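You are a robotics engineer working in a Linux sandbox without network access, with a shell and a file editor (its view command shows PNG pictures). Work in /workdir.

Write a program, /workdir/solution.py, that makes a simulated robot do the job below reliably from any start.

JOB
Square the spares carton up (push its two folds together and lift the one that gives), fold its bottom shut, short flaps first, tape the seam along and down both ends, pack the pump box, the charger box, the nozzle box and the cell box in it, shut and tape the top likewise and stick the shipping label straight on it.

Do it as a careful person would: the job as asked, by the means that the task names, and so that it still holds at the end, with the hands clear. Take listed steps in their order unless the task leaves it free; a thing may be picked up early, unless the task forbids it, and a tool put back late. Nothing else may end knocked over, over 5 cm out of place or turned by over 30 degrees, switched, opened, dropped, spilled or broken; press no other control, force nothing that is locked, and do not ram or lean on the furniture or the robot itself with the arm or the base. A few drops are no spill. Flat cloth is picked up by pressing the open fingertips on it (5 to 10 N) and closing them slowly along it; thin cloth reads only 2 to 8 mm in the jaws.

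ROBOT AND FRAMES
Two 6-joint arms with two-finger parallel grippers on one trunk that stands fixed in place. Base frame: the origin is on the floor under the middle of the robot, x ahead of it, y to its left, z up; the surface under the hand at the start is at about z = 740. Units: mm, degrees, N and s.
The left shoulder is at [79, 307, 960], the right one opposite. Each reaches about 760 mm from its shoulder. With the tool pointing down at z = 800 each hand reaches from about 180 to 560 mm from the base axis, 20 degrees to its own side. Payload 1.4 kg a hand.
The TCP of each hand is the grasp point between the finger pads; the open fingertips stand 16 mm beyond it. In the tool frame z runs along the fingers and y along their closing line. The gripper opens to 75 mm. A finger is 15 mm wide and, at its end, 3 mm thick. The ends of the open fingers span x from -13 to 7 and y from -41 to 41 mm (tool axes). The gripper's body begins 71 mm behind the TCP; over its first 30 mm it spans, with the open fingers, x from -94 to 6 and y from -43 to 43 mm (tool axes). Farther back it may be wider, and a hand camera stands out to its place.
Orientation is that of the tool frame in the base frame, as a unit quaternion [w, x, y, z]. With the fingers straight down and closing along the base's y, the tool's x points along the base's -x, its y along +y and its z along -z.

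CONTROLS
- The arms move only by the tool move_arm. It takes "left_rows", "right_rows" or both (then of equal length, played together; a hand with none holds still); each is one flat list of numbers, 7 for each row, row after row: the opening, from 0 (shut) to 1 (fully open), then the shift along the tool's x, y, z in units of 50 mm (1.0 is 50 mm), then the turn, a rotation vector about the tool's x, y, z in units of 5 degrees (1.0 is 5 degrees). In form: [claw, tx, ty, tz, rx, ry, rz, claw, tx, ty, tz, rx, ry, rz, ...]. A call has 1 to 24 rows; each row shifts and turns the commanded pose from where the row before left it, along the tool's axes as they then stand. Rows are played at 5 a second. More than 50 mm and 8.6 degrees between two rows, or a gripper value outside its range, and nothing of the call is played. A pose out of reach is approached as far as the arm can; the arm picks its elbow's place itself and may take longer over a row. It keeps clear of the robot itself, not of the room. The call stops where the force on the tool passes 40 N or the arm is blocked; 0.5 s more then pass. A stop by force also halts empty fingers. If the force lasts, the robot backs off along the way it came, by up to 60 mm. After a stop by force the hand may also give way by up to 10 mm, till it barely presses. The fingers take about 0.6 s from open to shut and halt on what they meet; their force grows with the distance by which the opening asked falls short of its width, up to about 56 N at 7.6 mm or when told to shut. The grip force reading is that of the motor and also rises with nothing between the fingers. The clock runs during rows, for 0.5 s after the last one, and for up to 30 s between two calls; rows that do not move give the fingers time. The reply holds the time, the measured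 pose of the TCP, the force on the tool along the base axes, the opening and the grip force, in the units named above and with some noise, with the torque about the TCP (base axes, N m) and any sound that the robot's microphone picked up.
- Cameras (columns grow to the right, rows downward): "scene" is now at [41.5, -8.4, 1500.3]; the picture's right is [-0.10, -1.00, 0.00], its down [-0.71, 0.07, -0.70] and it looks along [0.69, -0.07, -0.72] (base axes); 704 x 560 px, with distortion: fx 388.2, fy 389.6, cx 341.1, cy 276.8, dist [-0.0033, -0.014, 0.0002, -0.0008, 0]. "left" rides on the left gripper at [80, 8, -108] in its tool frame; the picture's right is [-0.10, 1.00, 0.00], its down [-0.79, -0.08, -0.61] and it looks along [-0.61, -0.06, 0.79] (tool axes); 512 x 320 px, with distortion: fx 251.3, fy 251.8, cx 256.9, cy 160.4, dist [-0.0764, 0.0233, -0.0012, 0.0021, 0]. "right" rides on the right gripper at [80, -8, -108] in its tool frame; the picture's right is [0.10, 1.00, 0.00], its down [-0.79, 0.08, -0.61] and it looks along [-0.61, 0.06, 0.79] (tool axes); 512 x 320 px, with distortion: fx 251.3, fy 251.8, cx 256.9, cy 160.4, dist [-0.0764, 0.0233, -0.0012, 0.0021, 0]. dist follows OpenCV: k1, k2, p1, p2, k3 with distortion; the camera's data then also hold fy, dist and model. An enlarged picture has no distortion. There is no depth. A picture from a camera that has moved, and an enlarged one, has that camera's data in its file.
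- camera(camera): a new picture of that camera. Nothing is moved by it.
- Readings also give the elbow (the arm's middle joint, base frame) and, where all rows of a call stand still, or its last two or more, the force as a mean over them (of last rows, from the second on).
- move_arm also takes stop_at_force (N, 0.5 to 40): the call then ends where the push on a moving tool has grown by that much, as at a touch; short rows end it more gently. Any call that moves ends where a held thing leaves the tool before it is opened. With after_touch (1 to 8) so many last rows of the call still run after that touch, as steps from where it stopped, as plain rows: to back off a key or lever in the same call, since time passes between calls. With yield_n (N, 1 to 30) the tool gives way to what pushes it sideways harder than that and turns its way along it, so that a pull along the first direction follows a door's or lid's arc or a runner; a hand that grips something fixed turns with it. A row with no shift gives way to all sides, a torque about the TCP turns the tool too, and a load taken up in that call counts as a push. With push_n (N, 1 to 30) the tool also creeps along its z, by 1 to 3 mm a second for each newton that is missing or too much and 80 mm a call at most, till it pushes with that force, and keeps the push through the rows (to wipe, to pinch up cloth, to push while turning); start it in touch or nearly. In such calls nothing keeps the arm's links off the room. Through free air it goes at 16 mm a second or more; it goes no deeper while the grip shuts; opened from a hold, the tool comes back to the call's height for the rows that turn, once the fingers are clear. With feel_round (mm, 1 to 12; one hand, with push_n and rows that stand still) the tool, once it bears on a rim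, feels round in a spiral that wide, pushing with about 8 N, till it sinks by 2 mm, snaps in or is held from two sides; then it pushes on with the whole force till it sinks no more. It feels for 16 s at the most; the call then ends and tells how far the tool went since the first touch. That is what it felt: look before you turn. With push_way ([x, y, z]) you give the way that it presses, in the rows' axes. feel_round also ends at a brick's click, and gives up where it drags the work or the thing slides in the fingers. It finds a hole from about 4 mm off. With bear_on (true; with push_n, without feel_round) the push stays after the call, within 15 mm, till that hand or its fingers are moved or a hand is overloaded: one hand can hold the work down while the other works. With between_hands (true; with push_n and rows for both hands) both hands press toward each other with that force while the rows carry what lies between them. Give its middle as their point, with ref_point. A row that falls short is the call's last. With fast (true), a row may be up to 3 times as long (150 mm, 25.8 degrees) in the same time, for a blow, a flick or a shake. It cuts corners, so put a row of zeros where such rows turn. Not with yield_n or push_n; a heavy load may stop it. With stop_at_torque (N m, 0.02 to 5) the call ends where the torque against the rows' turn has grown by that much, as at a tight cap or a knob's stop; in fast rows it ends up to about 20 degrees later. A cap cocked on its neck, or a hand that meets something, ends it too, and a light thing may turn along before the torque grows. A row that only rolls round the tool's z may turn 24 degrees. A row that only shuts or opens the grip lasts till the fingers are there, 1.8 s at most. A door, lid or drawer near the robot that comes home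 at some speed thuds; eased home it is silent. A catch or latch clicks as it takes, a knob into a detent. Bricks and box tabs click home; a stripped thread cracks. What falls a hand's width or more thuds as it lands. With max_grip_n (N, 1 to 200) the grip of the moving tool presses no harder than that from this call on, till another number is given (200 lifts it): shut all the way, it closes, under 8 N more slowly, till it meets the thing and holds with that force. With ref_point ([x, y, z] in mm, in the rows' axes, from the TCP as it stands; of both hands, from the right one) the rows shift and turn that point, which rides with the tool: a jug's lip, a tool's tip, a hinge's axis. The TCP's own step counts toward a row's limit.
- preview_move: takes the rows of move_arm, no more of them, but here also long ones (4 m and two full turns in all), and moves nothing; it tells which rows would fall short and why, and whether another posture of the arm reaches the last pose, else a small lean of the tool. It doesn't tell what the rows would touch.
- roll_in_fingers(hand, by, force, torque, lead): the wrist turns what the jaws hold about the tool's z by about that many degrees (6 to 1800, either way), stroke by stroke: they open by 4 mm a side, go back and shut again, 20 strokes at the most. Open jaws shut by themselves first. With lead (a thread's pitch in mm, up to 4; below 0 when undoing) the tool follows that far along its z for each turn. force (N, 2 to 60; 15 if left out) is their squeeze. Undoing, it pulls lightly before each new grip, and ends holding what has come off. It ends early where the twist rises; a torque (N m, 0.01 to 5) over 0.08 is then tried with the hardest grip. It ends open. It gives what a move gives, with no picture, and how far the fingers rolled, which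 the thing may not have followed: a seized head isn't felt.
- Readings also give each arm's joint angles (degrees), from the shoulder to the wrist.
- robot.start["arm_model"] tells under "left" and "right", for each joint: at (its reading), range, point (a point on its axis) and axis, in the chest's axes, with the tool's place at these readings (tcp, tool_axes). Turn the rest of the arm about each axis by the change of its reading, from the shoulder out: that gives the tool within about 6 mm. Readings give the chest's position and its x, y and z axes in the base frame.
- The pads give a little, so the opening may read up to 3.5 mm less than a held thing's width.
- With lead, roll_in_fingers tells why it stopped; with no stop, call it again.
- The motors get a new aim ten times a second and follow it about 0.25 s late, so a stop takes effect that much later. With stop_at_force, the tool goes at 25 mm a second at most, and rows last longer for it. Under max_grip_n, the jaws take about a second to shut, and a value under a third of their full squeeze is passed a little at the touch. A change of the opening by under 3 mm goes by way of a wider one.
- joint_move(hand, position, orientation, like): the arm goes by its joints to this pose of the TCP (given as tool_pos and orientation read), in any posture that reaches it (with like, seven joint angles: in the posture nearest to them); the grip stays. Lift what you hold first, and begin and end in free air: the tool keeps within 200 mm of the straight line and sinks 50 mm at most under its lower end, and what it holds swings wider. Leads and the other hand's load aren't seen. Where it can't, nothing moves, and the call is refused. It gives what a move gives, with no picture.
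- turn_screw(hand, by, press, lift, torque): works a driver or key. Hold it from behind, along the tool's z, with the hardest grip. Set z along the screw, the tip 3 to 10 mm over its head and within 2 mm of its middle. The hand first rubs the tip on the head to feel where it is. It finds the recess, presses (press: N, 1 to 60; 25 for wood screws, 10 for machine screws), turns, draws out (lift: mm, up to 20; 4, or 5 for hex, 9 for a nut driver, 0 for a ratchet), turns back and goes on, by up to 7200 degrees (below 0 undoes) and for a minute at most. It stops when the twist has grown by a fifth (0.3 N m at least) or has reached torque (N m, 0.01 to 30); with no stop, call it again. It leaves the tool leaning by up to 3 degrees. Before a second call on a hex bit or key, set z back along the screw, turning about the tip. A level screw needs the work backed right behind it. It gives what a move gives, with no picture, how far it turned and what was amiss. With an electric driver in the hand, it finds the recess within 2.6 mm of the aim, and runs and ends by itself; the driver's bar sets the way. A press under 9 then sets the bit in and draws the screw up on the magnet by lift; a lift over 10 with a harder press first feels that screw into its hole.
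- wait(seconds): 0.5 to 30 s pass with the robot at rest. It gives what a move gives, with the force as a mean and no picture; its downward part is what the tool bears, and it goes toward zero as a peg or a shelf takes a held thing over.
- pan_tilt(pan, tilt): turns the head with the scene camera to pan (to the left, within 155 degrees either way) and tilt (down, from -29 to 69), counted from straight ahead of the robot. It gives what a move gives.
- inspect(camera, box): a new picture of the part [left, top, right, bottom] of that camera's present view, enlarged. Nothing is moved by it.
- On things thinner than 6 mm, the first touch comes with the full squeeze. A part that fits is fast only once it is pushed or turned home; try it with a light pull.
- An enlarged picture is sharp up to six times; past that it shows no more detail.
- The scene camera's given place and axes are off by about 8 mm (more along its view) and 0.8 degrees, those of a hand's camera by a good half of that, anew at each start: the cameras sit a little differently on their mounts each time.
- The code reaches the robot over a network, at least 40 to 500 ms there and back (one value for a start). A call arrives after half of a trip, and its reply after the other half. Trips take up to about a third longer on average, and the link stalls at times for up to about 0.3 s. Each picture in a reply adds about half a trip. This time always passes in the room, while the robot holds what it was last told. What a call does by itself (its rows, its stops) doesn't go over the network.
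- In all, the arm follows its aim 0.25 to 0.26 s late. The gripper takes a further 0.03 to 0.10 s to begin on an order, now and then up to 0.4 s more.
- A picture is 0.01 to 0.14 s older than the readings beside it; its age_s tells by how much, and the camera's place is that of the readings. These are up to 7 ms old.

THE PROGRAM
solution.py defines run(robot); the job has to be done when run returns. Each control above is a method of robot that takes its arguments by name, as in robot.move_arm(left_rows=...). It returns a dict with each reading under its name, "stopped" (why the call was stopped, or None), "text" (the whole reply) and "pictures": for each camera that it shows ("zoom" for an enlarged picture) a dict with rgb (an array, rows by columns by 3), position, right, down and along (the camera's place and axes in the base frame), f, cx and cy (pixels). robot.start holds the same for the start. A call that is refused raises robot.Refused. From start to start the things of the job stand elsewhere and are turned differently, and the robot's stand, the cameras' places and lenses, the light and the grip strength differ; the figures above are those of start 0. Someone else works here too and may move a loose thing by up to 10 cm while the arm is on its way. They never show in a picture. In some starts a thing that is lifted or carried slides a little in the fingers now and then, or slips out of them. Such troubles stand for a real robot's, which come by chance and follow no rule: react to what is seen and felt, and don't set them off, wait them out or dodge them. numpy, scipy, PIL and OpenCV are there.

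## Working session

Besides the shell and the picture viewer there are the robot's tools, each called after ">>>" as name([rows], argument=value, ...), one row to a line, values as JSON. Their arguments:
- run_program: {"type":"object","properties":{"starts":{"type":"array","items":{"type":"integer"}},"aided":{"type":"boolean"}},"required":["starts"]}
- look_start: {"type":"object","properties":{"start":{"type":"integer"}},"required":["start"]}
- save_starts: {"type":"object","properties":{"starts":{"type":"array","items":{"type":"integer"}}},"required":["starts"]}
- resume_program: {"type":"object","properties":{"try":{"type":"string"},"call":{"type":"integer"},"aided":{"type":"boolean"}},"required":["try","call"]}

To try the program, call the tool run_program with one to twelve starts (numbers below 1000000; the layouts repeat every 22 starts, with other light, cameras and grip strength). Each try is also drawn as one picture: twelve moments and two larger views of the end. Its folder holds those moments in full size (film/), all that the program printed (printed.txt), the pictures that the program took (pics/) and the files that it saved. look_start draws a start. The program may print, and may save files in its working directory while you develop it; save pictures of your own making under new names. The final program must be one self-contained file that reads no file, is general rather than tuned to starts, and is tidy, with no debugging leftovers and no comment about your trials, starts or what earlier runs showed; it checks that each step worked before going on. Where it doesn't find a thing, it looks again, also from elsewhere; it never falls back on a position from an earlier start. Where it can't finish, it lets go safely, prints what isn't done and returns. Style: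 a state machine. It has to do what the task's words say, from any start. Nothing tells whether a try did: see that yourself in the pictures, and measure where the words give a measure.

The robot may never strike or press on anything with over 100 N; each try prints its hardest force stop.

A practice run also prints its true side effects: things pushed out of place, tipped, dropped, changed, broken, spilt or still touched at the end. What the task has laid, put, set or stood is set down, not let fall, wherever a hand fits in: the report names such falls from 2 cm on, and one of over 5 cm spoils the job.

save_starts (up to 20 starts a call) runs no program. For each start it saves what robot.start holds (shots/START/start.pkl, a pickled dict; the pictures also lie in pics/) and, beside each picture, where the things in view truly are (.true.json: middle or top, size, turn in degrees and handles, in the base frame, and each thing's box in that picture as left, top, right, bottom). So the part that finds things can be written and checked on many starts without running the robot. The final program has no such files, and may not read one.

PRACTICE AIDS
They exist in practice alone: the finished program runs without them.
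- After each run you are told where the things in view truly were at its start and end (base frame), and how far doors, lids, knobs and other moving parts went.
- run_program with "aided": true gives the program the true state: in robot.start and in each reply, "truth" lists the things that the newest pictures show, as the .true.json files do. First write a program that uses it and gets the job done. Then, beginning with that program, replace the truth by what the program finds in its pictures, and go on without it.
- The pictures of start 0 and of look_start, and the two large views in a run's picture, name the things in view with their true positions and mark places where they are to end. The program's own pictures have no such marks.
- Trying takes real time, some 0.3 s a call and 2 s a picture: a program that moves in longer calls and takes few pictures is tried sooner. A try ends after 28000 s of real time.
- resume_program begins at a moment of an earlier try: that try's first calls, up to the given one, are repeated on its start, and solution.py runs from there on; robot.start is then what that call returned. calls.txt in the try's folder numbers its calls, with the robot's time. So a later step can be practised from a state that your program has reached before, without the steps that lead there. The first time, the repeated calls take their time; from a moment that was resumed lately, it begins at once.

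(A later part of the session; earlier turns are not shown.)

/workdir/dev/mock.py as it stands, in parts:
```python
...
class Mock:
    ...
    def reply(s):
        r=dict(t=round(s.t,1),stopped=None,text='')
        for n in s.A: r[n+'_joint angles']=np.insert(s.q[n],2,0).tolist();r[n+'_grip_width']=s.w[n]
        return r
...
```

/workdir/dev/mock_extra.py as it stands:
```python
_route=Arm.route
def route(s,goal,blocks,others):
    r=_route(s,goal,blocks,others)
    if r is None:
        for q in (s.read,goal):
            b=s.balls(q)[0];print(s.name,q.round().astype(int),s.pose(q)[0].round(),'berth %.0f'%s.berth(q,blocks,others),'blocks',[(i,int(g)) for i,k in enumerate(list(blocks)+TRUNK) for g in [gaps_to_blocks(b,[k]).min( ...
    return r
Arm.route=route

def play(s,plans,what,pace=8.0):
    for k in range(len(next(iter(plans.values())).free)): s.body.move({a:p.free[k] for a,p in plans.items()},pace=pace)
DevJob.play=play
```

```bash
cd /workdir; sed -n 860,1180p src/6_job.py; sed -n 195,264p src/2_arm.py
```

```text
        return self.pack

    def make_way(self, name, balls):
        """Lays a thing where it is clear of some balls and of the carton."""
        self.visits["moving the " + name] += 1
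        if name == "gun":
            self.move_gun(self.gun_rest(balls))
            return

        def crowding(places):
            gaps = np.minimum(gaps_to_balls(box_balls(places), balls), gaps_to_blocks(box_balls(places), self.carton.blocks()))
            return 2 * np.exp(-gaps.min(-1).clip(-40) / 40)

        self.ferry(name, crowding)

    def free_room(self, name, places):
        """How far a box would lie from other things and from the table's edges, at each of some places."""
        balls, (near, far) = box_balls(places), self.table
        inside = np.minimum(balls[..., :2] - near, far + (40, 0) - balls[..., :2]).min(-1) - balls[..., 3]
        return np.minimum(gaps_to_blocks(balls, self.room(name)[1:] + self.carton.blocks()), inside).min(-1)

    def ferry(self, name, wish):
        """The left hand lays a box elsewhere on the table; wish tells the cost of places. False if there is none."""
        arm, (near, far) = self.left, self.table
        if arm in self.held:
            box, taking = self.held[arm].origin, [(0.0, self.held[arm].grip)]
        else:
            box = self.lying[name]
            taking = sorted(((self.grip_cost(arm, name, box, grip) + abs(grip.axes[0, 2]) / 3, grip)
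                             for grip in leaning_grips(box)), key=lambda option: option[0])
        if taking[0][0] > 2.5 and self.visits["dragging the " + name] < 3:
            self.drag(name)
            return True
        x, y, yaw = np.array(list(itertools.product(np.arange(near[0] + 40, far[0] + 20, 25),
                                                    np.arange(far[1] - 40, far[1] - 500, -25), range(0, 360, 30)))).T
        places = Block(np.column_stack([x, y, 0 * x + box.centre[2]]), yawed(yaw), box.half)
        gaps = self.free_room(name, places)
        free = np.argsort(-gaps)[:max(1, min(1500, (gaps > 8).sum()))]
        costs = np.exp((5 - gaps[free]) / 12) + wish(some_of(places, free))
        places, costs = some_of(places, free[np.argsort(costs)[:150]]), np.sort(costs)[:150]
        costs = np.array([cost + costs + self.grip_cost(arm, name, places, grip) for cost, grip in taking[:4]])
        which, where = np.unravel_index(costs.argmin(), costs.shape)
        grip, place = taking[which][1], some_of(places, where)
        self.note("ferry", {arm: Plan(0, 0, [box.axes @ grip.axes, place.axes @ grip.axes], costs.min())})
        if costs.min() > ROOMY:
            return False
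        if arm not in self.held:
            self.take(arm, name, grip)
        self.lay(arm, place)
        self.park(arm)
        return True

    def drag(self, name):
        """Presses a fingertip on a box that can't be gripped where it lies, and draws it to where it can."""
        self.visits["dragging the " + name] += 1
        arm, box = self.left, self.lying[name]
        shifts = np.vstack([CIRCLE * far for far in (30, 55, 80, 105, 130)])
        gaps = np.min([self.free_room(name, box._replace(centre=box.centre + shifts * share))
                       for share in (0.25, 0.5, 0.75, 1)], 0)
        goals = box._replace(centre=box.centre + shifts)
        costs = np.min([self.grip_cost(arm, name, goals, grip) for grip in leaning_grips(box)], 0)
        shift = shifts[np.argmin(costs + np.exp(np.minimum(-gaps / 6, 3)) + np.linalg.norm(shifts, axis=1) / 200)]
        top, blocks = box.centre + UP * box.half[2], self.room(name) + self.carton.blocks()
        touches = [Touch(top + shift * share, -UP, unit(shift) * 2 * (share > 0) - UP * 4, blocks, how=GRIPPING)
                   for share in np.linspace(0, 1, 4)]
        plans = {arm: arm.plan(touches)}
        self.what = "drag"
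        self.engage(plans, {arm: touches}, but=name)
        self.play(plans, "drag")
        self.lying[name] = box._replace(centre=box.centre + shift)
        self.let_go({arm: UP})
        self.park(arm)
        self.look_at(name)

    # ---- the tape gun

    def gun_cost(self, gun, grip):
        return self.grip_cost(self.right, "gun", gun, grip)

    def gun_rest(self, avoid=None):
        """A place near its own, clear of some balls, where the hand can take the gun either way round."""
        home, room, options = self.gun_home or self.lying["gun"], self.room("gun")[1:] + self.carton.blocks(), []
        if avoid is None:
            avoid = vec(*self.carton.middle()[:2], TABLE_Z, 200)[None]
        roll = home.centre + home.axes @ ROLL
        for dx, dy, yaw in itertools.product(range(-120, 21, 20), range(-20, 81, 25), range(30, 101, 10)):
            gun = Gun(*(roll + vec(dx, dy, 0) - yawed(yaw) @ ROLL)[:2], yaw)
            balls = placed(GUN_BALLS, gun.centre, gun.axes)
            gap = min(gaps_to_blocks(balls, room).min(), gaps_to_balls(balls, avoid).min())
            cost = self.gun_cost(gun, TAPING_GRIP) + math.exp(min(10, (15 - gap) / 15))
            options.append((cost + abs(yaw - home.yaw) / 400 - dx / 1000, gun))
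        return min(options, key=lambda option: option[0])[1]

    def move_gun(self, goal):
        """Lifts the gun a little and lays it elsewhere."""
        if self.right not in self.held:
            gun = self.lying["gun"]
            self.take(self.right, "gun", min(CARRYING_GRIPS, key=lambda grip: self.gun_cost(gun, grip)
                                             + self.gun_cost(goal, grip)))
        self.lay(self.right, goal)
        self.park()

    def fetch_gun(self):
        """Takes the gun with the hand's camera toward the roll; it is turned first if the wrist can't do that."""
        if self.right in self.held:
            return self.tape
        if self.gun_cost(self.look_at("gun"), TAPING_GRIP) < 1.5:
            self.take(self.right, "gun", TAPING_GRIP)
            return self.tape
        self.move_gun(self.gun_rest())
        return self.fetch_gun

    def tape(self):
        """The left hand holds the flaps shut while the roller goes up one end, along the seam and down the other."""
        left, right, body = self.left, self.right, self.body
        if right not in self.held:
            return self.fetch_gun
        self.park(left)
        carton = self.look_at("carton", LONG_FLAPS)
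        _, steps = self.plan_taping(carton)
        self.note("tape", {left: steps["hold"][1]})
        self.note("anchor", {left: steps["anchor"][1]})
        touches, hold = steps["hold"]
        self.engage({left: hold}, {left: touches})
        for q, touch in zip(hold.pressing, touches):
            left.opening = touch.opening
            body.move({left: q}, pace=8.0)
        carton = self.carton = self.eyes.carton(carton.folded(far=90, near=90))
        if left.tip()[2] > carton.top[2] + 14:
            raise Trouble("the long flaps are not held shut")
        first = self.roller_path(carton, UP_THE_END[:1])[0][0]
        self.travel(right, first)
        offset = body.trim(right, first)
        self.trace("gun")

        def roll(stations):
            free, pressing = self.roller_path(carton, stations, offset)
            for q in right.bearing(free) + pressing - free:
                body.move({right: q}, pace=8.0, settle=1)
                self.trace("roll")

        roll(UP_THE_END[:2])
        body.sounds = ""
        roll(UP_THE_END[2:])
        if "rip" not in body.sounds:
            roll(OFF_THE_START)
            raise Trouble("the tape has not taken hold")
        roll(ON_TO_THE_TOP)
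        left.opening = FULL_OPENING
        self.let_go({left: UP})
        touches, anchor = steps["anchor"]
        self.engage({left: anchor}, {left: touches})
        self.play({left: anchor}, "anchor")
        roll(ALONG_THE_TOP + DOWN_THE_END + OFF_THE_END)
        self.let_go({left: UP})
        return self.put_gun_down

    def put_gun_down(self):
        self.park(self.left)
        if self.right in self.held:
            self.move_gun(self.gun_rest())
        return self.check_tape

    def check_tape(self):
        """A seam that is not taped from end to end and down the end in sight gets another strip."""
        carton = self.look_at("carton", LONG_FLAPS)
        if not self.eyes.taped(carton):
            print("the seam is not taped all along")
            return self.fold_long
        self.carton = carton.folded(**dict.fromkeys(SIDES, 90))
        self.done("tape the bottom" if carton.stilts else "tape the top")
        return self.lay_down if carton.stilts else self.put_gun_back

    def put_gun_back(self):
        gun, home = self.look_at("gun"), self.gun_home
        if np.linalg.norm(gun.centre - home.centre) < 25 and abs(wrap(gun.yaw - home.yaw)) < 12:
            return self.fetch_label
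        self.move_gun(home)
        return self.put_gun_back

    def roller_path(self, carton, stations, offset=NO_FORCE):
        """The right arm's joints, without and with the push, that take the gun's roller through stations."""
        free, pressing = [], []
        for along, up, tilt, push_along, push_up in stations:
            axes = taping_axes(carton.along, tilt)
            roller = carton.top + carton.along * along + UP * up + offset
            free.append(self.right.joints(*TAPING_GRIP.tool_pose(roller - axes @ ROLLER, axes)))
            pressing.append(free[-1] + self.right.give(free[-1], roller, carton.along * push_along + UP * push_up))
        return np.array(free), np.array(pressing)

    def plan_taping(self, carton):
        """The cost of taping a carton that stands so, and the left hand's touches and plans for it."""
        shut = carton.folded(**dict.fromkeys(SIDES, 90))
        room, held, self.right.load = self.room("gun"), self.right.load, TAPING_GRIP.load
        cost, swept = 0.0, {}
        for name, stations in (("hold", UP_THE_END + ON_TO_THE_TOP), ("anchor", ALONG_THE_TOP + DOWN_THE_END)):
            free, pressing = self.roller_path(carton, stations)
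            cost += self.right.cost(free, pressing, room, opening=22).max()
            swept[name] = thinned(self.right.balls(free, 22)[0])
        self.right.load = held
        blocks = room + shut.blocks()
        hold = [Touch(carton.top + carton.along * 75 + UP * up, -UP, -UP * force, blocks, opening)
                for up, force, opening in ((60, 0, 75), (30, 7, 72), (0, 16, 62))]
        leans = itertools.product(range(-56, 57, 7), (-1, 1))
        choices = np.array([tool_axes(turn(carton.across, lean) @ -UP, carton.across * sign) for lean, sign in leans])
        steps = {"hold": (hold, self.left.plan(hold, choices, [swept["hold"]] * 3, swivel=0))}
        for along, across in ((72, 54), (80, 66)):
            point = carton.top + carton.along * along + carton.across * across
            anchor = [Touch(point, -UP, carton.along * 2 - UP * 17, blocks)]
            plan = self.left.plan(anchor, None, [swept["anchor"]])
            if "anchor" not in steps or plan.cost + 0.3 < steps["anchor"][1].cost:
                steps["anchor"] = anchor, plan
        self.costs = cost, steps["hold"][1].cost, steps["anchor"][1].cost
        return cost + sum(plan.cost for _, plan in steps.values()), steps

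    # ---- the label

    def fetch_label(self):
        """Pinches the end of the label that stands out from the feeder, and draws the label off."""
        arm, room = self.left, self.room() + self.carton.blocks()
        label = self.label = self.eyes.label(self.label)
        inward = label.axes[:, 0]
        tip = label.centre - inward * (LABEL_SIZE[0] / 2 - PINCH)
        options = []
        for pitch, side in itertools.product((6, 12, 18), (1, -1)):
            axes = tool_axes(turn(label.axes[:, 1], pitch) @ inward, UP * side)
            way = arm.joints(tip - axes @ FINGERTIP - inward * vec(45, 25, 0)[:, None], axes)
            options.append((arm.cost(way, way, room, opening=24).max() + abs(pitch - 12) / 50, way))
        cost, way = min(options, key=lambda option: option[0])
        self.note("label", {arm: Plan(way, way, arm.pose(way)[1], cost)})
        if cost > ROOMY:
            raise Trouble("the label is out of reach")
        arm.opening = arm.width = 24.0
        self.travel(arm, way[0])
        self.body.trim(arm, way[1])
        self.body.trim(arm, way[2])
        self.body.grip(arm, 0.0, 20)
        self.body.move({arm: [arm.shifted(way[2], (UP * 0.3 - inward) * far) for far in (10, 40, 100)]}, pace=5.0)
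        self.body.move({arm: arm.shifted(arm.told, UP * 70)})
        self.rest[arm] = arm.told
        if self.eyes.still_there(label):
            self.rest[arm] = PARKED
            raise Trouble("the label has stayed on the feeder")
        return self.stick_label

    def stick_label(self):
        """Lays the label on from its free end; the right hand holds that down while the left one draws off."""
        left, right, body = self.left, self.right, self.body
        carton = self.look_at("carton")
        forward, free, blocks = -carton.along, LABEL_SIZE[0] - PINCH, self.room() + carton.blocks()
        heights = vec(95, 70, 62, 54, 45, 35, 25, 16, 10)
        slack = np.minimum(24, free - np.sqrt(free ** 2 - heights ** 2))
        axes = tool_axes(turn(np.cross(UP, forward), 24) @ forward, UP * np.sign(left.pose()[1][2, 1]))

        def plan(aside):
            tip = carton.top + carton.across * aside - forward * (LABEL_SIZE[0] / 2 - PINCH)
            way = left.joints(tip + heights[:, None] * UP + slack[:, None] * forward - axes @ FINGERTIP, axes)
            hold = [Touch(tip + forward * 70, -UP, -UP * 7, blocks)]
            return {left: Plan(way, way, [axes], left.cost(way[:-2], way[:-2], blocks).max()),
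                    right: right.plan(hold, None, [thinned(left.balls(way[-1])[0])])}, hold

        plans, hold = roomiest(plan, zip((LABEL_ASIDE, -LABEL_ASIDE)))
        self.note("stick", plans)
        way = plans.pop(left).free
        left.load = Load(string_of_balls(FINGERTIP, FINGERTIP + vec(0, -np.sign(axes[2, 1]) * 35, 70), 3, 30), 0, 0 * UP)
        self.travel(left, way[0])
        left.load = NO_LOAD
        body.move({left: left.shifted(way[1:], body.trim(left, way[0]))}, pace=4.0)
        self.engage(plans, {right: hold})
        self.play(plans, "label")
        self.rest[left] = PARKED
        body.grip(left, 8.0)
        body.move({left: left.shifted(left.told, -forward * 45)}, pace=4.0)
        self.let_go({left: UP, right: UP})
        self.park()
        return self.press_label

    def press_label(self):
        """Dabs the label down from end to end with the open fingertips."""
        arm, carton = self.right, self.look_at("carton")
        label = self.eyes.stuck_label(carton)
        blocks = self.room() + carton.blocks()
        touches = [Touch(label.centre + label.axes[:, 0] * along, -UP, -UP * 8, blocks, 40.0)
                   for along in np.linspace(-49, 49, 8)]
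        leans = itertools.product(range(-30, 31, 10), (-1, 1))
        choices = np.array([tool_axes(turn(carton.across, lean) @ -UP, carton.across * sign) for lean, sign in leans])
        plan = arm.plan(touches, choices, swivel=10)
        self.note("dab", {arm: plan})
        self.engage({arm: plan}, {arm: touches})
        for free, pressing in zip(plan.free, plan.pressing):
            above = arm.shifted(free, UP * 9)
            self.body.move({arm: [above, pressing]}, pace=8.0, settle=3)
            self.trace("dab")
            self.body.move({arm: above}, pace=10.0, settle=1)
        self.let_go({arm: UP})
        self.park()
        return self.check_label

    def check_label(self):
        carton = self.look_at("carton")
        skew = wrap(heading(self.eyes.stuck_label(carton).axes[:, 0]) - heading(carton.along), 180)
        print("The job is done." if abs(skew) < 5 else f"Not done: the label is {abs(skew):.0f} degrees askew.")

    def trace(self, *words):
        pass


def total_cost(plans):
    return sum(plan.cost for plan in plans.values())


def roomiest(plan, variants):
    """Plans variants until one is roomy, else takes the best; plan gives the hands' plans first."""
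    tried = []
    for variant in variants:
        tried.append(plan(*variant))
        if total_cost(tried[-1][0]) < 1:
            break
    return min(tried, key=lambda result: total_cost(result[0]))
            if touch.how != ANYHOW:
                rake = np.degrees(np.arcsin((-touch.into @ choices[k] @ FINGER_EDGES.T).min(-1)))
                cost += np.exp((10 - rake) / 6)
            if touch.how == GRIPPING:
                slant = np.degrees(np.arccos(choices[k][..., 2] @ touch.into * 0.9999))
                cost += np.exp(np.minimum(slant - 33, 50) / 5)
            cost += self.cost(*postures[-1], touch.blocks, None if others is None else others[k], touch.opening,
                              cost < 8)
            if total is not None:
                best = np.argsort(total)[:300]
                apart = np.degrees(np.arccos(np.clip((flat @ flat[best].T - 1) / 2, -1, 1)))
                ways = total[best] + np.where(apart <= swivel + 0.5, 0.15 * (apart / 20) ** 2, 1e6)
                came_from.append(best[ways.argmin(1)])
                cost = cost + ways.min(1)
            total = cost
        picks = [int(total.argmin())]
        for back in reversed(came_from):
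            picks.insert(0, back[picks[0]])
        return Plan(*(np.array([postures[k][part][i] for k, i in enumerate(picks)]) for part in (0, 1)),
                    np.array([choices[k][i] for k, i in enumerate(picks)]), float(total.min()) / len(touches))

    def shifted(self, q, shift):
        place, axes = self.pose(q)
        return self.joints(place + shift, axes)

    def nudged(self, q, shift):
        """Like shifted for a short way, but with the wrist kept still."""
        place, _, points, lines = self.chain(q)
        rates = np.cross(lines[:3], place - points[:3]).T
        return q + np.append(np.degrees(np.linalg.solve(rates, shift)), np.zeros(3))

    def route(self, goal, blocks, others):
        """Joint angles that lead from where the arm is to goal, clear of everything; None if there are none."""
        ends = np.array([np.clip(self.read, JOINT_LOW, JOINT_HIGH), goal])
        end_places, end_gaps = self.pose(ends)[0], self.berth(ends, blocks, others)

        def clear(q):
            near = cdist(self.pose(q)[0], end_places) * 0.15 + end_gaps - 1.5
            return self.berth(q, blocks, others) >= np.minimum(22, near.min(1))

        def leg_clear(a, b):
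            return clear(np.linspace(a, b, 2 + int(np.abs((b - a) * JOINT_TRAVEL).max() / 1.5))).all()

        if leg_clear(*ends):
            return ends[1:]
        chance = np.random.default_rng(0)
        for spread in (22, 45):
            between = ends[0] + (ends[1] - ends[0]) * chance.uniform(-0.1, 1.1, (500, 1)).clip(0, 1)
            between = between + chance.normal(0, spread, (500, 6)) * chance.uniform(0.3, 1, (500, 1))
            between = between[self.play_left(between) > 3]
            nodes = np.vstack([ends, between[clear(between)][:160]])
            lengths = cdist(nodes * JOINT_TRAVEL, nodes * JOINT_TRAVEL) + 6
            known = set()
            for _ in range(400):
                before = dijkstra(lengths, indices=0, return_predecessors=True)[1]
                if before[1] < 0:
                    break
                way = [1]
                while way[0]:
                    way.insert(0, before[way[0]])
                for a, b in zip(way, way[1:]):
                    if (a, b) not in known and not leg_clear(nodes[a], nodes[b]):
                        lengths[a, b] = lengths[b, a] = 0
                        break
                    known.add((a, b))
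                else:
                    return nodes[way[1:]]
        return None
```

```bash
cd /workdir; cat src/5_eyes.py; sed -n 1,16p src/3_things.py
```

```text
# ---------------------------------------------------------------------------------------------- seeing

HEAD = (-12.0, 50.0)  # pan and tilt
CAMERA_DOUBT = vec(5, 5, 8, 0.6, 0.6, 0.6)  # how far its place and its axes may be off
WOOD = vec(0.15, -0.32)  # colours are the logarithms of red and of blue over green
COLOURS = {"pump": (-0.5, 0.47), "charger": (0.4, -1.15), "nozzle": (-0.7, -0.5), "cell": (0.25, 0.65),
           "gun": (0.95, -0.2), "tape": (0.42, -0.95)}
CIRCLE = yawed(np.arange(0, 360, 15)) @ AHEAD
WHOLE_TABLE = np.array(list(itertools.product((170, 900), (-800, 400), (TABLE_Z, TABLE_Z + 80))))
FINGER_CONE = np.array([(x, side * y, z) for z, y, xs in ((12.2, 2.8, (-5.7, 5)), (-18, 7.7, (-34, 5.5)))
                        for x in xs for side in (1, -1)])


class Unseen(Trouble):
    """A thing was looked for and not found."""


def soft(value, middle, width):
    """From -1 well under middle to 1 well over it."""
    return np.clip((value - middle) / width, -1, 1)


def mounted(camera, mount):
    """A camera's place and axes, shifted and turned in its own frame."""
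    return camera[0] + camera[1] @ mount[:3], camera[1] @ rotation_of(mount[3:])


def climb(score, start, steps, rounds=2):
    """The numbers near start that score best, and their score."""
    best, steps = np.array(start, float), np.array(steps, float)
    for _ in range(rounds):
        simplex = np.vstack([0 * steps, np.eye(len(steps))]) - 1 / (len(steps) + 1)
        found = minimize(lambda x: -score(*(best + x * steps)), simplex[0], method="Nelder-Mead",
                         options={"initial_simplex": simplex, "xatol": 0.03, "fatol": np.inf, "maxfev": 300})
        best, steps = best + found.x * steps, -steps / 2
    return best, -found.fun


def best_of(score, starts, steps, keep=3):
    """Climbs from the few most promising of many starts."""
    starts = sorted(starts, key=lambda start: -score(*start))[:keep]
    return max((climb(score, start, steps) for start in starts), key=lambda found: found[1])


class View:
    """An enlarged picture of the head camera, as maps that are 1 for a kind of surface and -1 for others."""

    def __init__(self, picture, mount, tone):
        self.given = np.array(picture["position"]), np.array([picture[way] for way in ("right", "down", "along")]).T
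        self.place, self.axes = mounted(self.given, mount)
        self.focal, self.centre = picture["f"], vec(picture["cx"], picture["cy"])
        red, green, blue = np.log(cv2.GaussianBlur(picture["rgb"].astype(np.float32), (0, 0), 1.2) + 2).transpose(2, 0, 1)
        self.tone = tone or self.table_tone(red - green, blue - green, green)
        self.red, self.blue, self.light = red - green - self.tone[0], blue - green - self.tone[1], green - self.tone[2]
        self.warmth = self.red + 0.45 * self.blue  # card is warmer than the table, in light and in shade
        self.clear = np.ones(green.shape, np.float32)  # 0 where an arm may be in the way

    @staticmethod
    def table_tone(red, blue, light):
        """The picture's cast and brightness, from the table, which is the cooler of its two browns."""
        brown = (red > 0.02) & (red < 0.35) & (blue > -0.5) & (blue < -0.2)
        warmth = (red + 0.45 * blue)[brown]
        wood = np.abs(warmth - np.percentile(warmth, 35)) < 0.025
        red, blue, light = (float(np.median(part[brown][wood])) for part in (red, blue, light))
        return red - float(WOOD[0]), blue - float(WOOD[1]), light

    def pixels(self, points, mount=None):
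        place, axes = (self.place, self.axes) if mount is None else mounted(self.given, mount)
        local = (points - place) @ axes
        return local[..., :2] / local[..., 2:] * self.focal + self.centre

    def on_plane(self, pixels, height):
        rays = np.insert((pixels - self.centre) / self.focal, 2, 1, -1) @ self.axes.T
        return self.place + rays * (height - self.place[2]) / rays[..., 2:]

    def scale(self, points):
        """Pixels to the mm."""
        return self.focal / ((points - self.place) @ self.axes[:, 2])

    def hide(self, balls):
        balls = balls[self.scale(balls[:, :3]) > 0]
        for pixel, radius in zip(self.pixels(balls[:, :3]), self.scale(balls[:, :3]) * (balls[:, 3] * 1.2 + 14)):
            cv2.circle(self.clear, np.clip(pixel, -9999, 9999).astype(int).tolist(), int(min(radius, 2000)), 0, -1)

    def coloured(self, name):
        colour = vec(*COLOURS[name])
        x, y = (colour / (colour @ colour)).tolist()
        share = self.red * x + self.blue * y
        return np.minimum(soft(share, 0.62, 0.12), soft(0.33 * share, np.abs(self.red * y - self.blue * x), 0.08))

    def brown(self):
        return np.minimum(soft(-self.blue, 0.18, 0.05), soft(self.red, 0.04, 0.05))

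    def grey(self):
        return soft(0.2, np.hypot(self.red, self.blue), 0.07)

    def white(self):
        return np.minimum(self.grey(), soft(self.light, -0.25, 0.2))

    def dark(self):
        return np.minimum(soft(0.25, np.hypot(self.red, self.blue), 0.07), soft(-self.light, 0.3, 0.2))

    def card(self):
        """Card or tape; the gun's roll, the boxes and black shade count neither way."""
        card = np.minimum(self.brown(), soft(self.warmth, 0.035, 0.02))
        return card * (np.hypot(self.red, self.blue) < 0.6) * (self.light > -2.2)

    def filled(self, weights):
        """A map with the gaps that print leaves in it filled in."""
        size = int(6 * self.scale(self.on_plane(vec(*self.light.shape[::-1]) / 2, TABLE_Z))) | 1
        return cv2.morphologyEx(weights, cv2.MORPH_CLOSE, np.ones((size, size)))

    def bare(self):
        return np.minimum(np.minimum(self.brown(), soft(0.035, self.warmth, 0.02)), soft(self.blue, -0.5, 0.05))

    def outline(self, solids):
        """The pixels that some convex solids, each given by its corners, cover."""
        mask = np.zeros(self.light.shape, np.uint8)
        for corners in solids:
            hull = cv2.convexHull((self.pixels(corners).clip(-9999, 9999) * 16).astype(np.int32))
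            cv2.fillConvexPoly(mask, hull, 1, shift=4)
        return mask

    def cover(self, weights, solids):
        mask = self.outline(solids)
        return cv2.mean(weights, mask)[0] * cv2.countNonZero(mask)

    def share(self, weights, solids):
        """The mean of a map over what is seen of some solids."""
        return self.cover(weights * self.clear, solids) / max(self.cover(self.clear, solids), 30)

    def blobs(self, weights, height, count=4):
        """Where the largest patches of a map lie, if they are at that height over the table's room."""
        mask = cv2.morphologyEx((weights > 0).astype(np.uint8), cv2.MORPH_OPEN, np.ones((3, 3)))
        _, _, stats, middles = cv2.connectedComponentsWithStats(mask)
        places = self.on_plane(middles[1 + np.argsort(-stats[1:, 4])], height)[:, :2]
        return places[((places > WHOLE_TABLE[0, :2]) & (places < WHOLE_TABLE[-1, :2])).all(1)][:count]

    def edge_score(self, blur):
        """A function that tells how well the visible edges of some sheets lie on edges of the picture.

        An edge is a step in warmth or light, or the line of fluting where card is cut.
        """
        fluting = np.abs(self.light - cv2.GaussianBlur(self.light, (0, 0), 3)) * (self.light > -1.8)
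        maps = np.dstack([np.clip(self.warmth, -0.02, 0.09) / 0.04, self.light / 0.2, self.clear, fluting / 0.04])
        maps = cv2.GaussianBlur(maps, (0, 0), blur)
        along = np.linspace(0.06, 0.94, 12)[:, None]

        def score(sheets):
            sheets = np.array(sheets)
            points = (sheets[:, :, None] * (1 - along) + np.roll(sheets, -1, 1)[:, :, None] * along).reshape(-1, 12, 3)
            first, second = sheets[:, 1] - sheets[:, 0], sheets[:, 3] - sheets[:, 0]
            normals = np.cross(first, second)
            into_sheet = np.linalg.inv(np.stack([first, second, normals], -1))
            start = np.einsum("sij,snj->sni", into_sheet, points.reshape(1, -1, 3) - sheets[:, :1])
            ray = np.einsum("sij,nj->sni", into_sheet, unit(self.place - points.reshape(-1, 3)))
            far = -start[..., 2:] / ray[..., 2:]
            inside = np.abs(start[..., :2] + ray[..., :2] * far - 0.5).max(-1) < 0.495
            seen = ~(inside & (far[..., 0] > 5)).any(0).reshape(-1, 12)
            pixels = self.pixels(points)
            run = pixels[:, -1] - pixels[:, 0]
            aside = (unit(run + 1e-6)[:, ::-1] * (1, -1) * blur * 1.5)[:, None]
            one, on, other = (cv2.remap(maps, (pixels + way * aside).astype(np.float32), None, cv2.INTER_LINEAR)
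                              for way in (1, 0, -1))
            step = np.sqrt(((one - other)[..., :2] ** 2).sum(-1) + on[..., 3] ** 2)
            worth = (step / (step + 1) - 0.3) * seen * (on[..., 2] > 0.98)
            facing = np.abs((unit(normals) * unit(self.place - sheets.mean(1))).sum(1))
            return worth.mean(1) @ (np.linalg.norm(run, axis=1) * np.repeat(np.minimum(1, facing / 0.15), 4))
        return score

    # ---- finding things; each gives what it found and how sure it is, from -1 to 1

    def find_fingertip(self, place, axes):
        """The pixel of the shut fingers' tip."""
        tip, size = place + axes @ FINGERTIP, int(20 * self.scale(place))
        u, v = self.pixels(tip).astype(int)
        cone = self.outline([place + FINGER_CONE @ axes.T])[v - size:v + size + 1, u - size:u + size + 1]
        disc = cv2.circle(np.zeros(cone.shape, np.float32), (size, size), size, 1, -1)
        pattern = np.where(cone, disc / (disc * cone).sum(), -disc / (disc * (1 - cone)).sum()) / 2
        finger = np.minimum(self.grey(), soft(-self.light, 0.2, 0.15))
        _, sure, _, corner = cv2.minMaxLoc(cv2.matchTemplate(finger, pattern, cv2.TM_CCORR))
        return self.pixels(tip) + corner - vec(u, v) + size, sure

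    def find_box(self, name, floor=TABLE_Z):
        """A box is its own colour and whatever else near that is not brown: its white stripe and its print."""
        colour = (self.coloured(name) * self.clear > 0).astype(np.uint8)
        others = np.max([self.coloured(other) for other in COLOURS if other not in (name, "tape")], 0)
        weights = np.minimum(soft(np.hypot(self.red - 0.19, 0.8 * (self.blue + 0.35)), 0.17, 0.05), -others)
        weights = (np.minimum(self.filled(weights), 0.7) + np.float32(0.3) * colour) * self.clear

        def score(x, y, yaw):
            return self.cover(weights, [box_corners(box_block(name, x, y, yaw, floor))])

        starts = [(*(place + yawed(yaw)[:2, 1] * aside), yaw) for place in self.blobs(colour, floor + 25)
                  for yaw in range(0, 180, 20) for aside in (-10, 0, 10)]
        if not starts:
            return None, -1
        box = box_block(name, *best_of(score, starts, (8, 8, 12))[0], floor)
        return box, min(self.share(weights, [box_corners(box)]), 3 * self.share(colour, [box_corners(box)]))

    def find_gun(self):
        red = self.coloured("gun") * self.clear

        def score(*pose):
            gun = Gun(*pose)
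            return self.cover(red, gun_red_parts(gun.centre, gun.axes))

        starts = [(*(place - yawed(yaw)[:2] @ ROLL), yaw) for place in self.blobs(red, TABLE_Z + 58)
                  for yaw in range(0, 360, 8)]
        if not starts:
            return None, -1
        gun = Gun(*best_of(score, starts, (8, 8, 5))[0])
        return gun, self.share(red, gun_red_parts(gun.centre, gun.axes))

    def find_label(self):
        """The label as it lies on its dark feeder."""
        paper, dark = self.filled(self.white()) * self.clear, self.dark() * self.clear
        on_label = paper - dark

        def score(*pose):
            label = label_block(*pose)
            return self.cover(on_label, [box_corners(label)]) + self.cover(dark, [box_corners(feeder_block(label))]) / 2

        starts = [(x + ahead, y + aside, yaw) for x, y in self.blobs(dark, LABEL_Z - 20, 6)
                  for ahead in (-45, -15) for aside in (-20, 0, 20) for yaw in range(-40, 41, 20)]
        if not starts:
            return None, -1
        label = label_block(*best_of(score, starts, (10, 10, 10))[0])
        return label, self.share(paper, [box_corners(label)])

    def find_leaflet(self):
        """The middle of the leaflet's foot, where white paper meets the table, and its yaw."""
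        paper, brown = self.filled(self.white()) * self.clear, self.brown() * self.clear

        def strip(x, y, yaw, reach):
            foot, half = vec(x, y, TABLE_Z), yawed(yaw) @ LEFT * 210
            return [sheet(foot - half, foot + half, yawed(yaw) @ reach)]

        def score(*pose):
            return self.cover(paper, strip(*pose, vec(14, 0, 38))) + self.cover(brown, strip(*pose, -AHEAD * 20))

        pose, _ = best_of(score, itertools.product(range(450, 850, 15), range(-450, 0, 50), (0,)), (10, 25, 3))
        return tuple(pose), self.share(paper, strip(*pose, vec(14, 0, 38)))

    def find_sheets(self, build, starts, steps, scans=()):
        """Fits a thing of card, which build makes from some numbers, first by its outline and then by its edges.

        scans lists (index, values): those numbers are tried through their whole range as well.
        """
        card = self.card() * self.clear
        scale = self.scale(build(*starts[0]).sheets()[0][0])
        coarse, fine = self.edge_score(3.5 * scale), self.edge_score(1.6 * scale)

        def score(edges, *numbers):
            sheets = build(*numbers).sheets()
            return self.cover(card, sheets) / (scale * 14) + (edges(sheets) if edges else 0)

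        def scanned(edges, numbers):
            for index, values in scans:
                tries = [np.concatenate([numbers[:index], [value], numbers[index + 1:]]) for value in values]
                numbers = max(tries, key=lambda numbers: score(edges, *numbers))
            return numbers

        rest = starts[0][3:]
        pose = best_of(lambda *pose: score(None, *pose, *rest), [start[:3] for start in starts], (15, 15, 6), 1)[0]
        numbers = scanned(coarse, np.concatenate([pose, rest]))
        numbers = climb(lambda *numbers: score(coarse, *numbers), numbers, steps, 1)[0]
        numbers = climb(lambda *numbers: score(fine, *numbers), scanned(fine, numbers), np.array(steps) / 2)[0]
        thing = build(*numbers)
        return thing, self.share(card, thing.sheets())

    def find_tube(self, guess, wide):
        guess = guess or Tube(*WHOLE_TABLE.mean(0)[:2], 0, 0)
        return self.find_sheets(lambda x, y, yaw, angle: Tube(x, y, yaw, max(angle, 0), guess.shut),
                                [(*pose, guess.angle) for pose in poses_near(*guess.foot[:2], guess.yaw, wide)],
                                (6, 6, 2, 5), [(3, range(0, 130, 4))])

    def find_carton(self, guess, wide, loose):
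        """The flaps named in loose are measured, from any angle once folded; the others are taken as guessed."""
        def build(x, y, yaw, skew, *flaps):
            flaps = {side: min(angle, guess.flaps[side] + 10) for side, angle in zip(loose, flaps)}
            return Carton(x, y, yaw, guess.stilts, guess.flaps | flaps, np.clip(skew, -12, 12))

        packed = (np.max([self.coloured(name) for name in BOX_SIZES] + [self.white()], 0) > 0).astype(np.uint8)
        packed *= self.outline([guess.top + CIRCLE * 70 * (1, 1, 0)])
        self.clear *= 1 - cv2.dilate(cv2.erode(packed, np.ones((3, 3))), np.ones((21, 21)))
        rest = guess.skew, *(guess.flaps[side] for side in loose)
        return self.find_sheets(build, [(*pose, *rest) for pose in poses_near(*guess.centre[:2], guess.yaw, wide)],
                                (5, 5, 2, 2) + (6,) * len(loose),
                                [(k, range(-9, 100, 3)) for k, side in enumerate(loose, 4) if guess.flaps[side] > 25])

    def find_stuck_label(self, carton):
        paper = self.filled(self.white()) * self.clear * self.outline([carton.top + CIRCLE * 160])
        paper = np.where(self.outline(carton.sheets()), paper, np.minimum(paper, 0))

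        def score(*pose):
            return self.cover(paper, [box_corners(label_block(*pose, carton.top[2]))])

        starts = [(*place, carton.yaw + yaw) for place in self.blobs(paper, carton.top[2]) for yaw in range(0, 180, 15)]
        if not starts:
            return None, -1
        label = label_block(*best_of(score, starts, (8, 8, 6))[0], carton.top[2])
        return label, self.share(paper, [box_corners(label)])


def poses_near(x, y, yaw, wide):
    steps = range(-240, 241, 60) if wide else (-40, 0, 40)
    return [(x + dx, y + dy, yaw + turned) for dx in steps for dy in steps for turned in (-20, 0, 20)]


def solids_of(thing):
    return [box_corners(block) for block in blocks_of(thing)]


class Eyes:
    """The head camera: aims enlarged pictures, finds things in them, and calibrates itself and the arms."""

    def __init__(self, body):
        self.body = body
        self.mount = np.zeros(6)  # how far the camera is shifted and turned from where it is said to be
        self.tone = self.head = self.wide = None
        self.sightings = []

    def turn_head(self, head):
        if head != self.head:
            self.head = head
            self.body.take(self.body.robot.pan_tilt(pan=head[0], tilt=head[1]))
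            self.body.wait(0.5)
            self.wide = View(self.body.robot.camera(camera="scene")["pictures"]["scene"], self.mount, (0, 0, 0))

    def view(self, points, margin=50.0, head=HEAD):
        """A new picture that shows some points with a margin round them."""
        self.turn_head(head)
        pixels, whole = self.wide.pixels(points, self.mount), vec(*self.wide.light.shape[::-1])
        size = np.ptp(pixels, axis=0) + 2 * margin * self.wide.scale(points).max()
        size = whole * np.clip((size / whole).max(), 1 / 6, 1)
        corner = np.clip((pixels.min(0) + pixels.max(0) - size) / 2, 0, whole - size)
        reply = self.body.robot.inspect(camera="scene", box=np.append(corner, corner + size).astype(int).tolist())
        view = View(reply["pictures"]["zoom"], self.mount, self.tone)
        self.tone = view.tone
        for arm in self.body.arms:
            view.hide(arm.balls()[0])
        return view

    def find(self, what, guess, finder, least):
        """Looks closely where a thing should be; failing that over the whole table, also with the head turned.

        finder takes a view, a guess and whether to search widely; least is how sure it has to be.
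        """
        heads = [HEAD, (HEAD[0] + 25, HEAD[1] + 8), (HEAD[0] - 25, HEAD[1] + 8)]
        for head in ([None] if guess else []) + heads:
            thing = finder(self.view(WHOLE_TABLE, 0, head), guess, True)[0] if head else guess
            for _ in range(2):
                if thing is None:
                    break
                points = np.vstack(solids_of(thing))
                view = self.view(points, head=head or HEAD)
                thing, sure = finder(view, thing, False)
                if sure > least and np.linalg.norm(np.vstack(solids_of(thing)).mean(0) - points.mean(0)) < 40:
                    return thing
        raise Unseen(f"the {what} is not to be seen")

    def missing(self, things):
        """The names of those things in whose place bare table has come to light."""
        shapes = {name: gun_red_parts(thing.centre, thing.axes) if isinstance(thing, Gun) else
                  thing.sheets()[4:] if isinstance(thing, Carton) else solids_of(thing) for name, thing in things.items()}
        view = self.view(np.vstack(sum(shapes.values(), [])), 20)
        bare = cv2.erode((view.bare() > 0.3) * view.clear, np.ones((5, 5)))
        return [name for name, solids in shapes.items()
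                if view.cover(bare, solids) > min(0.2 * view.outline(solids).sum(), 2500 * view.scale(solids[0][0]) ** 2)]

    def taped(self, carton):
        view = self.view(np.vstack(carton.sheets()))
        return min(view.share(view.coloured("tape"), [patch]) for patch in carton.seam_patches()) > 0.3

    def still_there(self, label):
        view = self.view(box_corners(label))
        return view.share(view.filled(view.white()), [box_corners(label)]) > 0.5

    def tube(self, guess):
        return self.find("carton", guess, View.find_tube, 0.72)

    def carton(self, guess, loose=()):
        return self.find("carton", guess, lambda view, near, wide: view.find_carton(near, wide, loose), 0.7)

    def gun(self, guess):
        return self.find("tape gun", guess, lambda view, *_: view.find_gun(), 0.6)

    def label(self, guess):
        return self.find("label", guess, lambda view, *_: view.find_label(), 0.8)

    def stuck_label(self, carton):
        return self.find("label", carton, lambda view, *_: view.find_stuck_label(carton), 0.7)

    def box(self, name, guess, but=()):
        """A box on the table; but lists things that are not to be mistaken for it."""
        def finder(view, *_):
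            view.clear *= 1 - view.outline([solid for thing in but for solid in solids_of(thing)])
            return view.find_box(name)

        return self.find(f"{name} box", guess, finder, 0.5)

    def packed_box(self, name, guess, carton):
        """A box in the open carton, as far as the near side lets it be seen; None if there is none."""
        view = self.view(box_corners(guess), 70)
        near = [carton.flap_sheet("near"), carton.wall_sheet("near")]
        view.clear *= view.outline([np.vstack(carton.sheets())]) * (1 - cv2.dilate(view.outline(near), np.ones((15, 15))))
        box, sure = view.find_box(name, guess.centre[2] - guess.half[2])
        return box if sure > 0.4 else None

    def table(self):
        """The leaflet's foot, and the corners of the part of the table that is in view."""
        for _ in range(3):
            view = self.view(WHOLE_TABLE, 0)
            leaflet, sure = view.find_leaflet()
            if sure > 0.35:
                brown = cv2.morphologyEx((view.brown() > 0).astype(np.uint8), cv2.MORPH_OPEN, np.ones((9, 9)))
                x, y, _ = view.on_plane(np.argwhere(brown)[:, ::-1], TABLE_Z).T
                near = (x < leaflet[0]) & (np.abs(y - leaflet[1]) < 520)
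                return leaflet, np.percentile([x[near], y[near]], (0.5, 99.5), axis=1)
        raise Unseen("the leaflet is not to be seen")

    def sight(self, arm, on_table=False):
        """Notes where the camera sees an arm's shut fingertips."""
        self.body.wait(0.5)
        view = self.view(arm.tip()[None], 60)
        pixel, sure = view.find_fingertip(*arm.pose())
        if sure > 0.8:
            self.sightings.append((arm, arm.read, view.given, (pixel - view.centre) / view.focal, on_table))
        return sure > 0.8

    def calibrate(self):
        """Fits the camera's mount, the arms' bases and their joints' zeros to the sightings; tells how many agree."""
        spread = np.concatenate([CAMERA_DOUBT, ARM_DOUBT, ARM_DOUBT])

        def adopt(numbers):
            self.mount = numbers[:6]
            for arm, errors in zip(self.body.arms, numbers[6:].reshape(2, -1)):
                arm.correct(errors)

        def misfit(shares):
            adopt(shares * spread)
            misses = []
            for arm, q, given, ray, on_table in self.sightings:
                place, axes = arm.pose(q)
                tip, (camera, camera_axes) = place + axes @ FINGERTIP, mounted(given, self.mount)
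                local = (tip - camera) @ camera_axes
                misses += [*(local[:2] - ray * local[2]), on_table * (tip[2] - np.abs(axes[2]) @ TIP_HALF - TABLE_Z)]
            return np.concatenate([misses, 1.3 * shares])

        while True:
            fit = least_squares(misfit, np.zeros(len(spread)), loss="soft_l1", f_scale=2.0)
            misses = np.linalg.norm(misfit(fit.x)[:-len(spread)].reshape(-1, 3), axis=1)
            if misses.max() < 5:
                return len(misses)
            del self.sightings[misses.argmax()]


# ---------------------------------------------------------------------------------------------- the things

HALF_LENGTH, HALF_WIDTH, HALF_HEIGHT = 121.75, 86.75, 50.75  # the carton, to the middle of its card
CARD = 3.5
FLAP = 86.0
SHORT_HINGE = 47.0
SIDES = {"left": (0, 1), "right": (0, -1), "far": (1, 0), "near": (-1, 0)}  # outward, across and along
SHORT_FLAPS, LONG_FLAPS = ("left", "right"), ("far", "near")


def sheet(start, end, reach):
    """The four corners of a sheet that reaches out from the edge start-end."""
    return np.array([start, end, end + reach, start + reach])


def sheet_block(corners):
```

```bash
cd /workdir; sed -i "s/r=dict(t=round(s.t,1),stopped=None,text='')/r=dict(t=round(s.t,1),stopped=None,text='',heard='rip')/" dev/mock.py; python3 dev/build.py RECOVER=6; export OMP_NUM_THREADS=1 OPENBLAS_NUM_THREADS=1; cd dev; nohup python3 mock.py > /tmp/mock.out 2>&1 &
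sleep 1; echo started
```

```text
started
```

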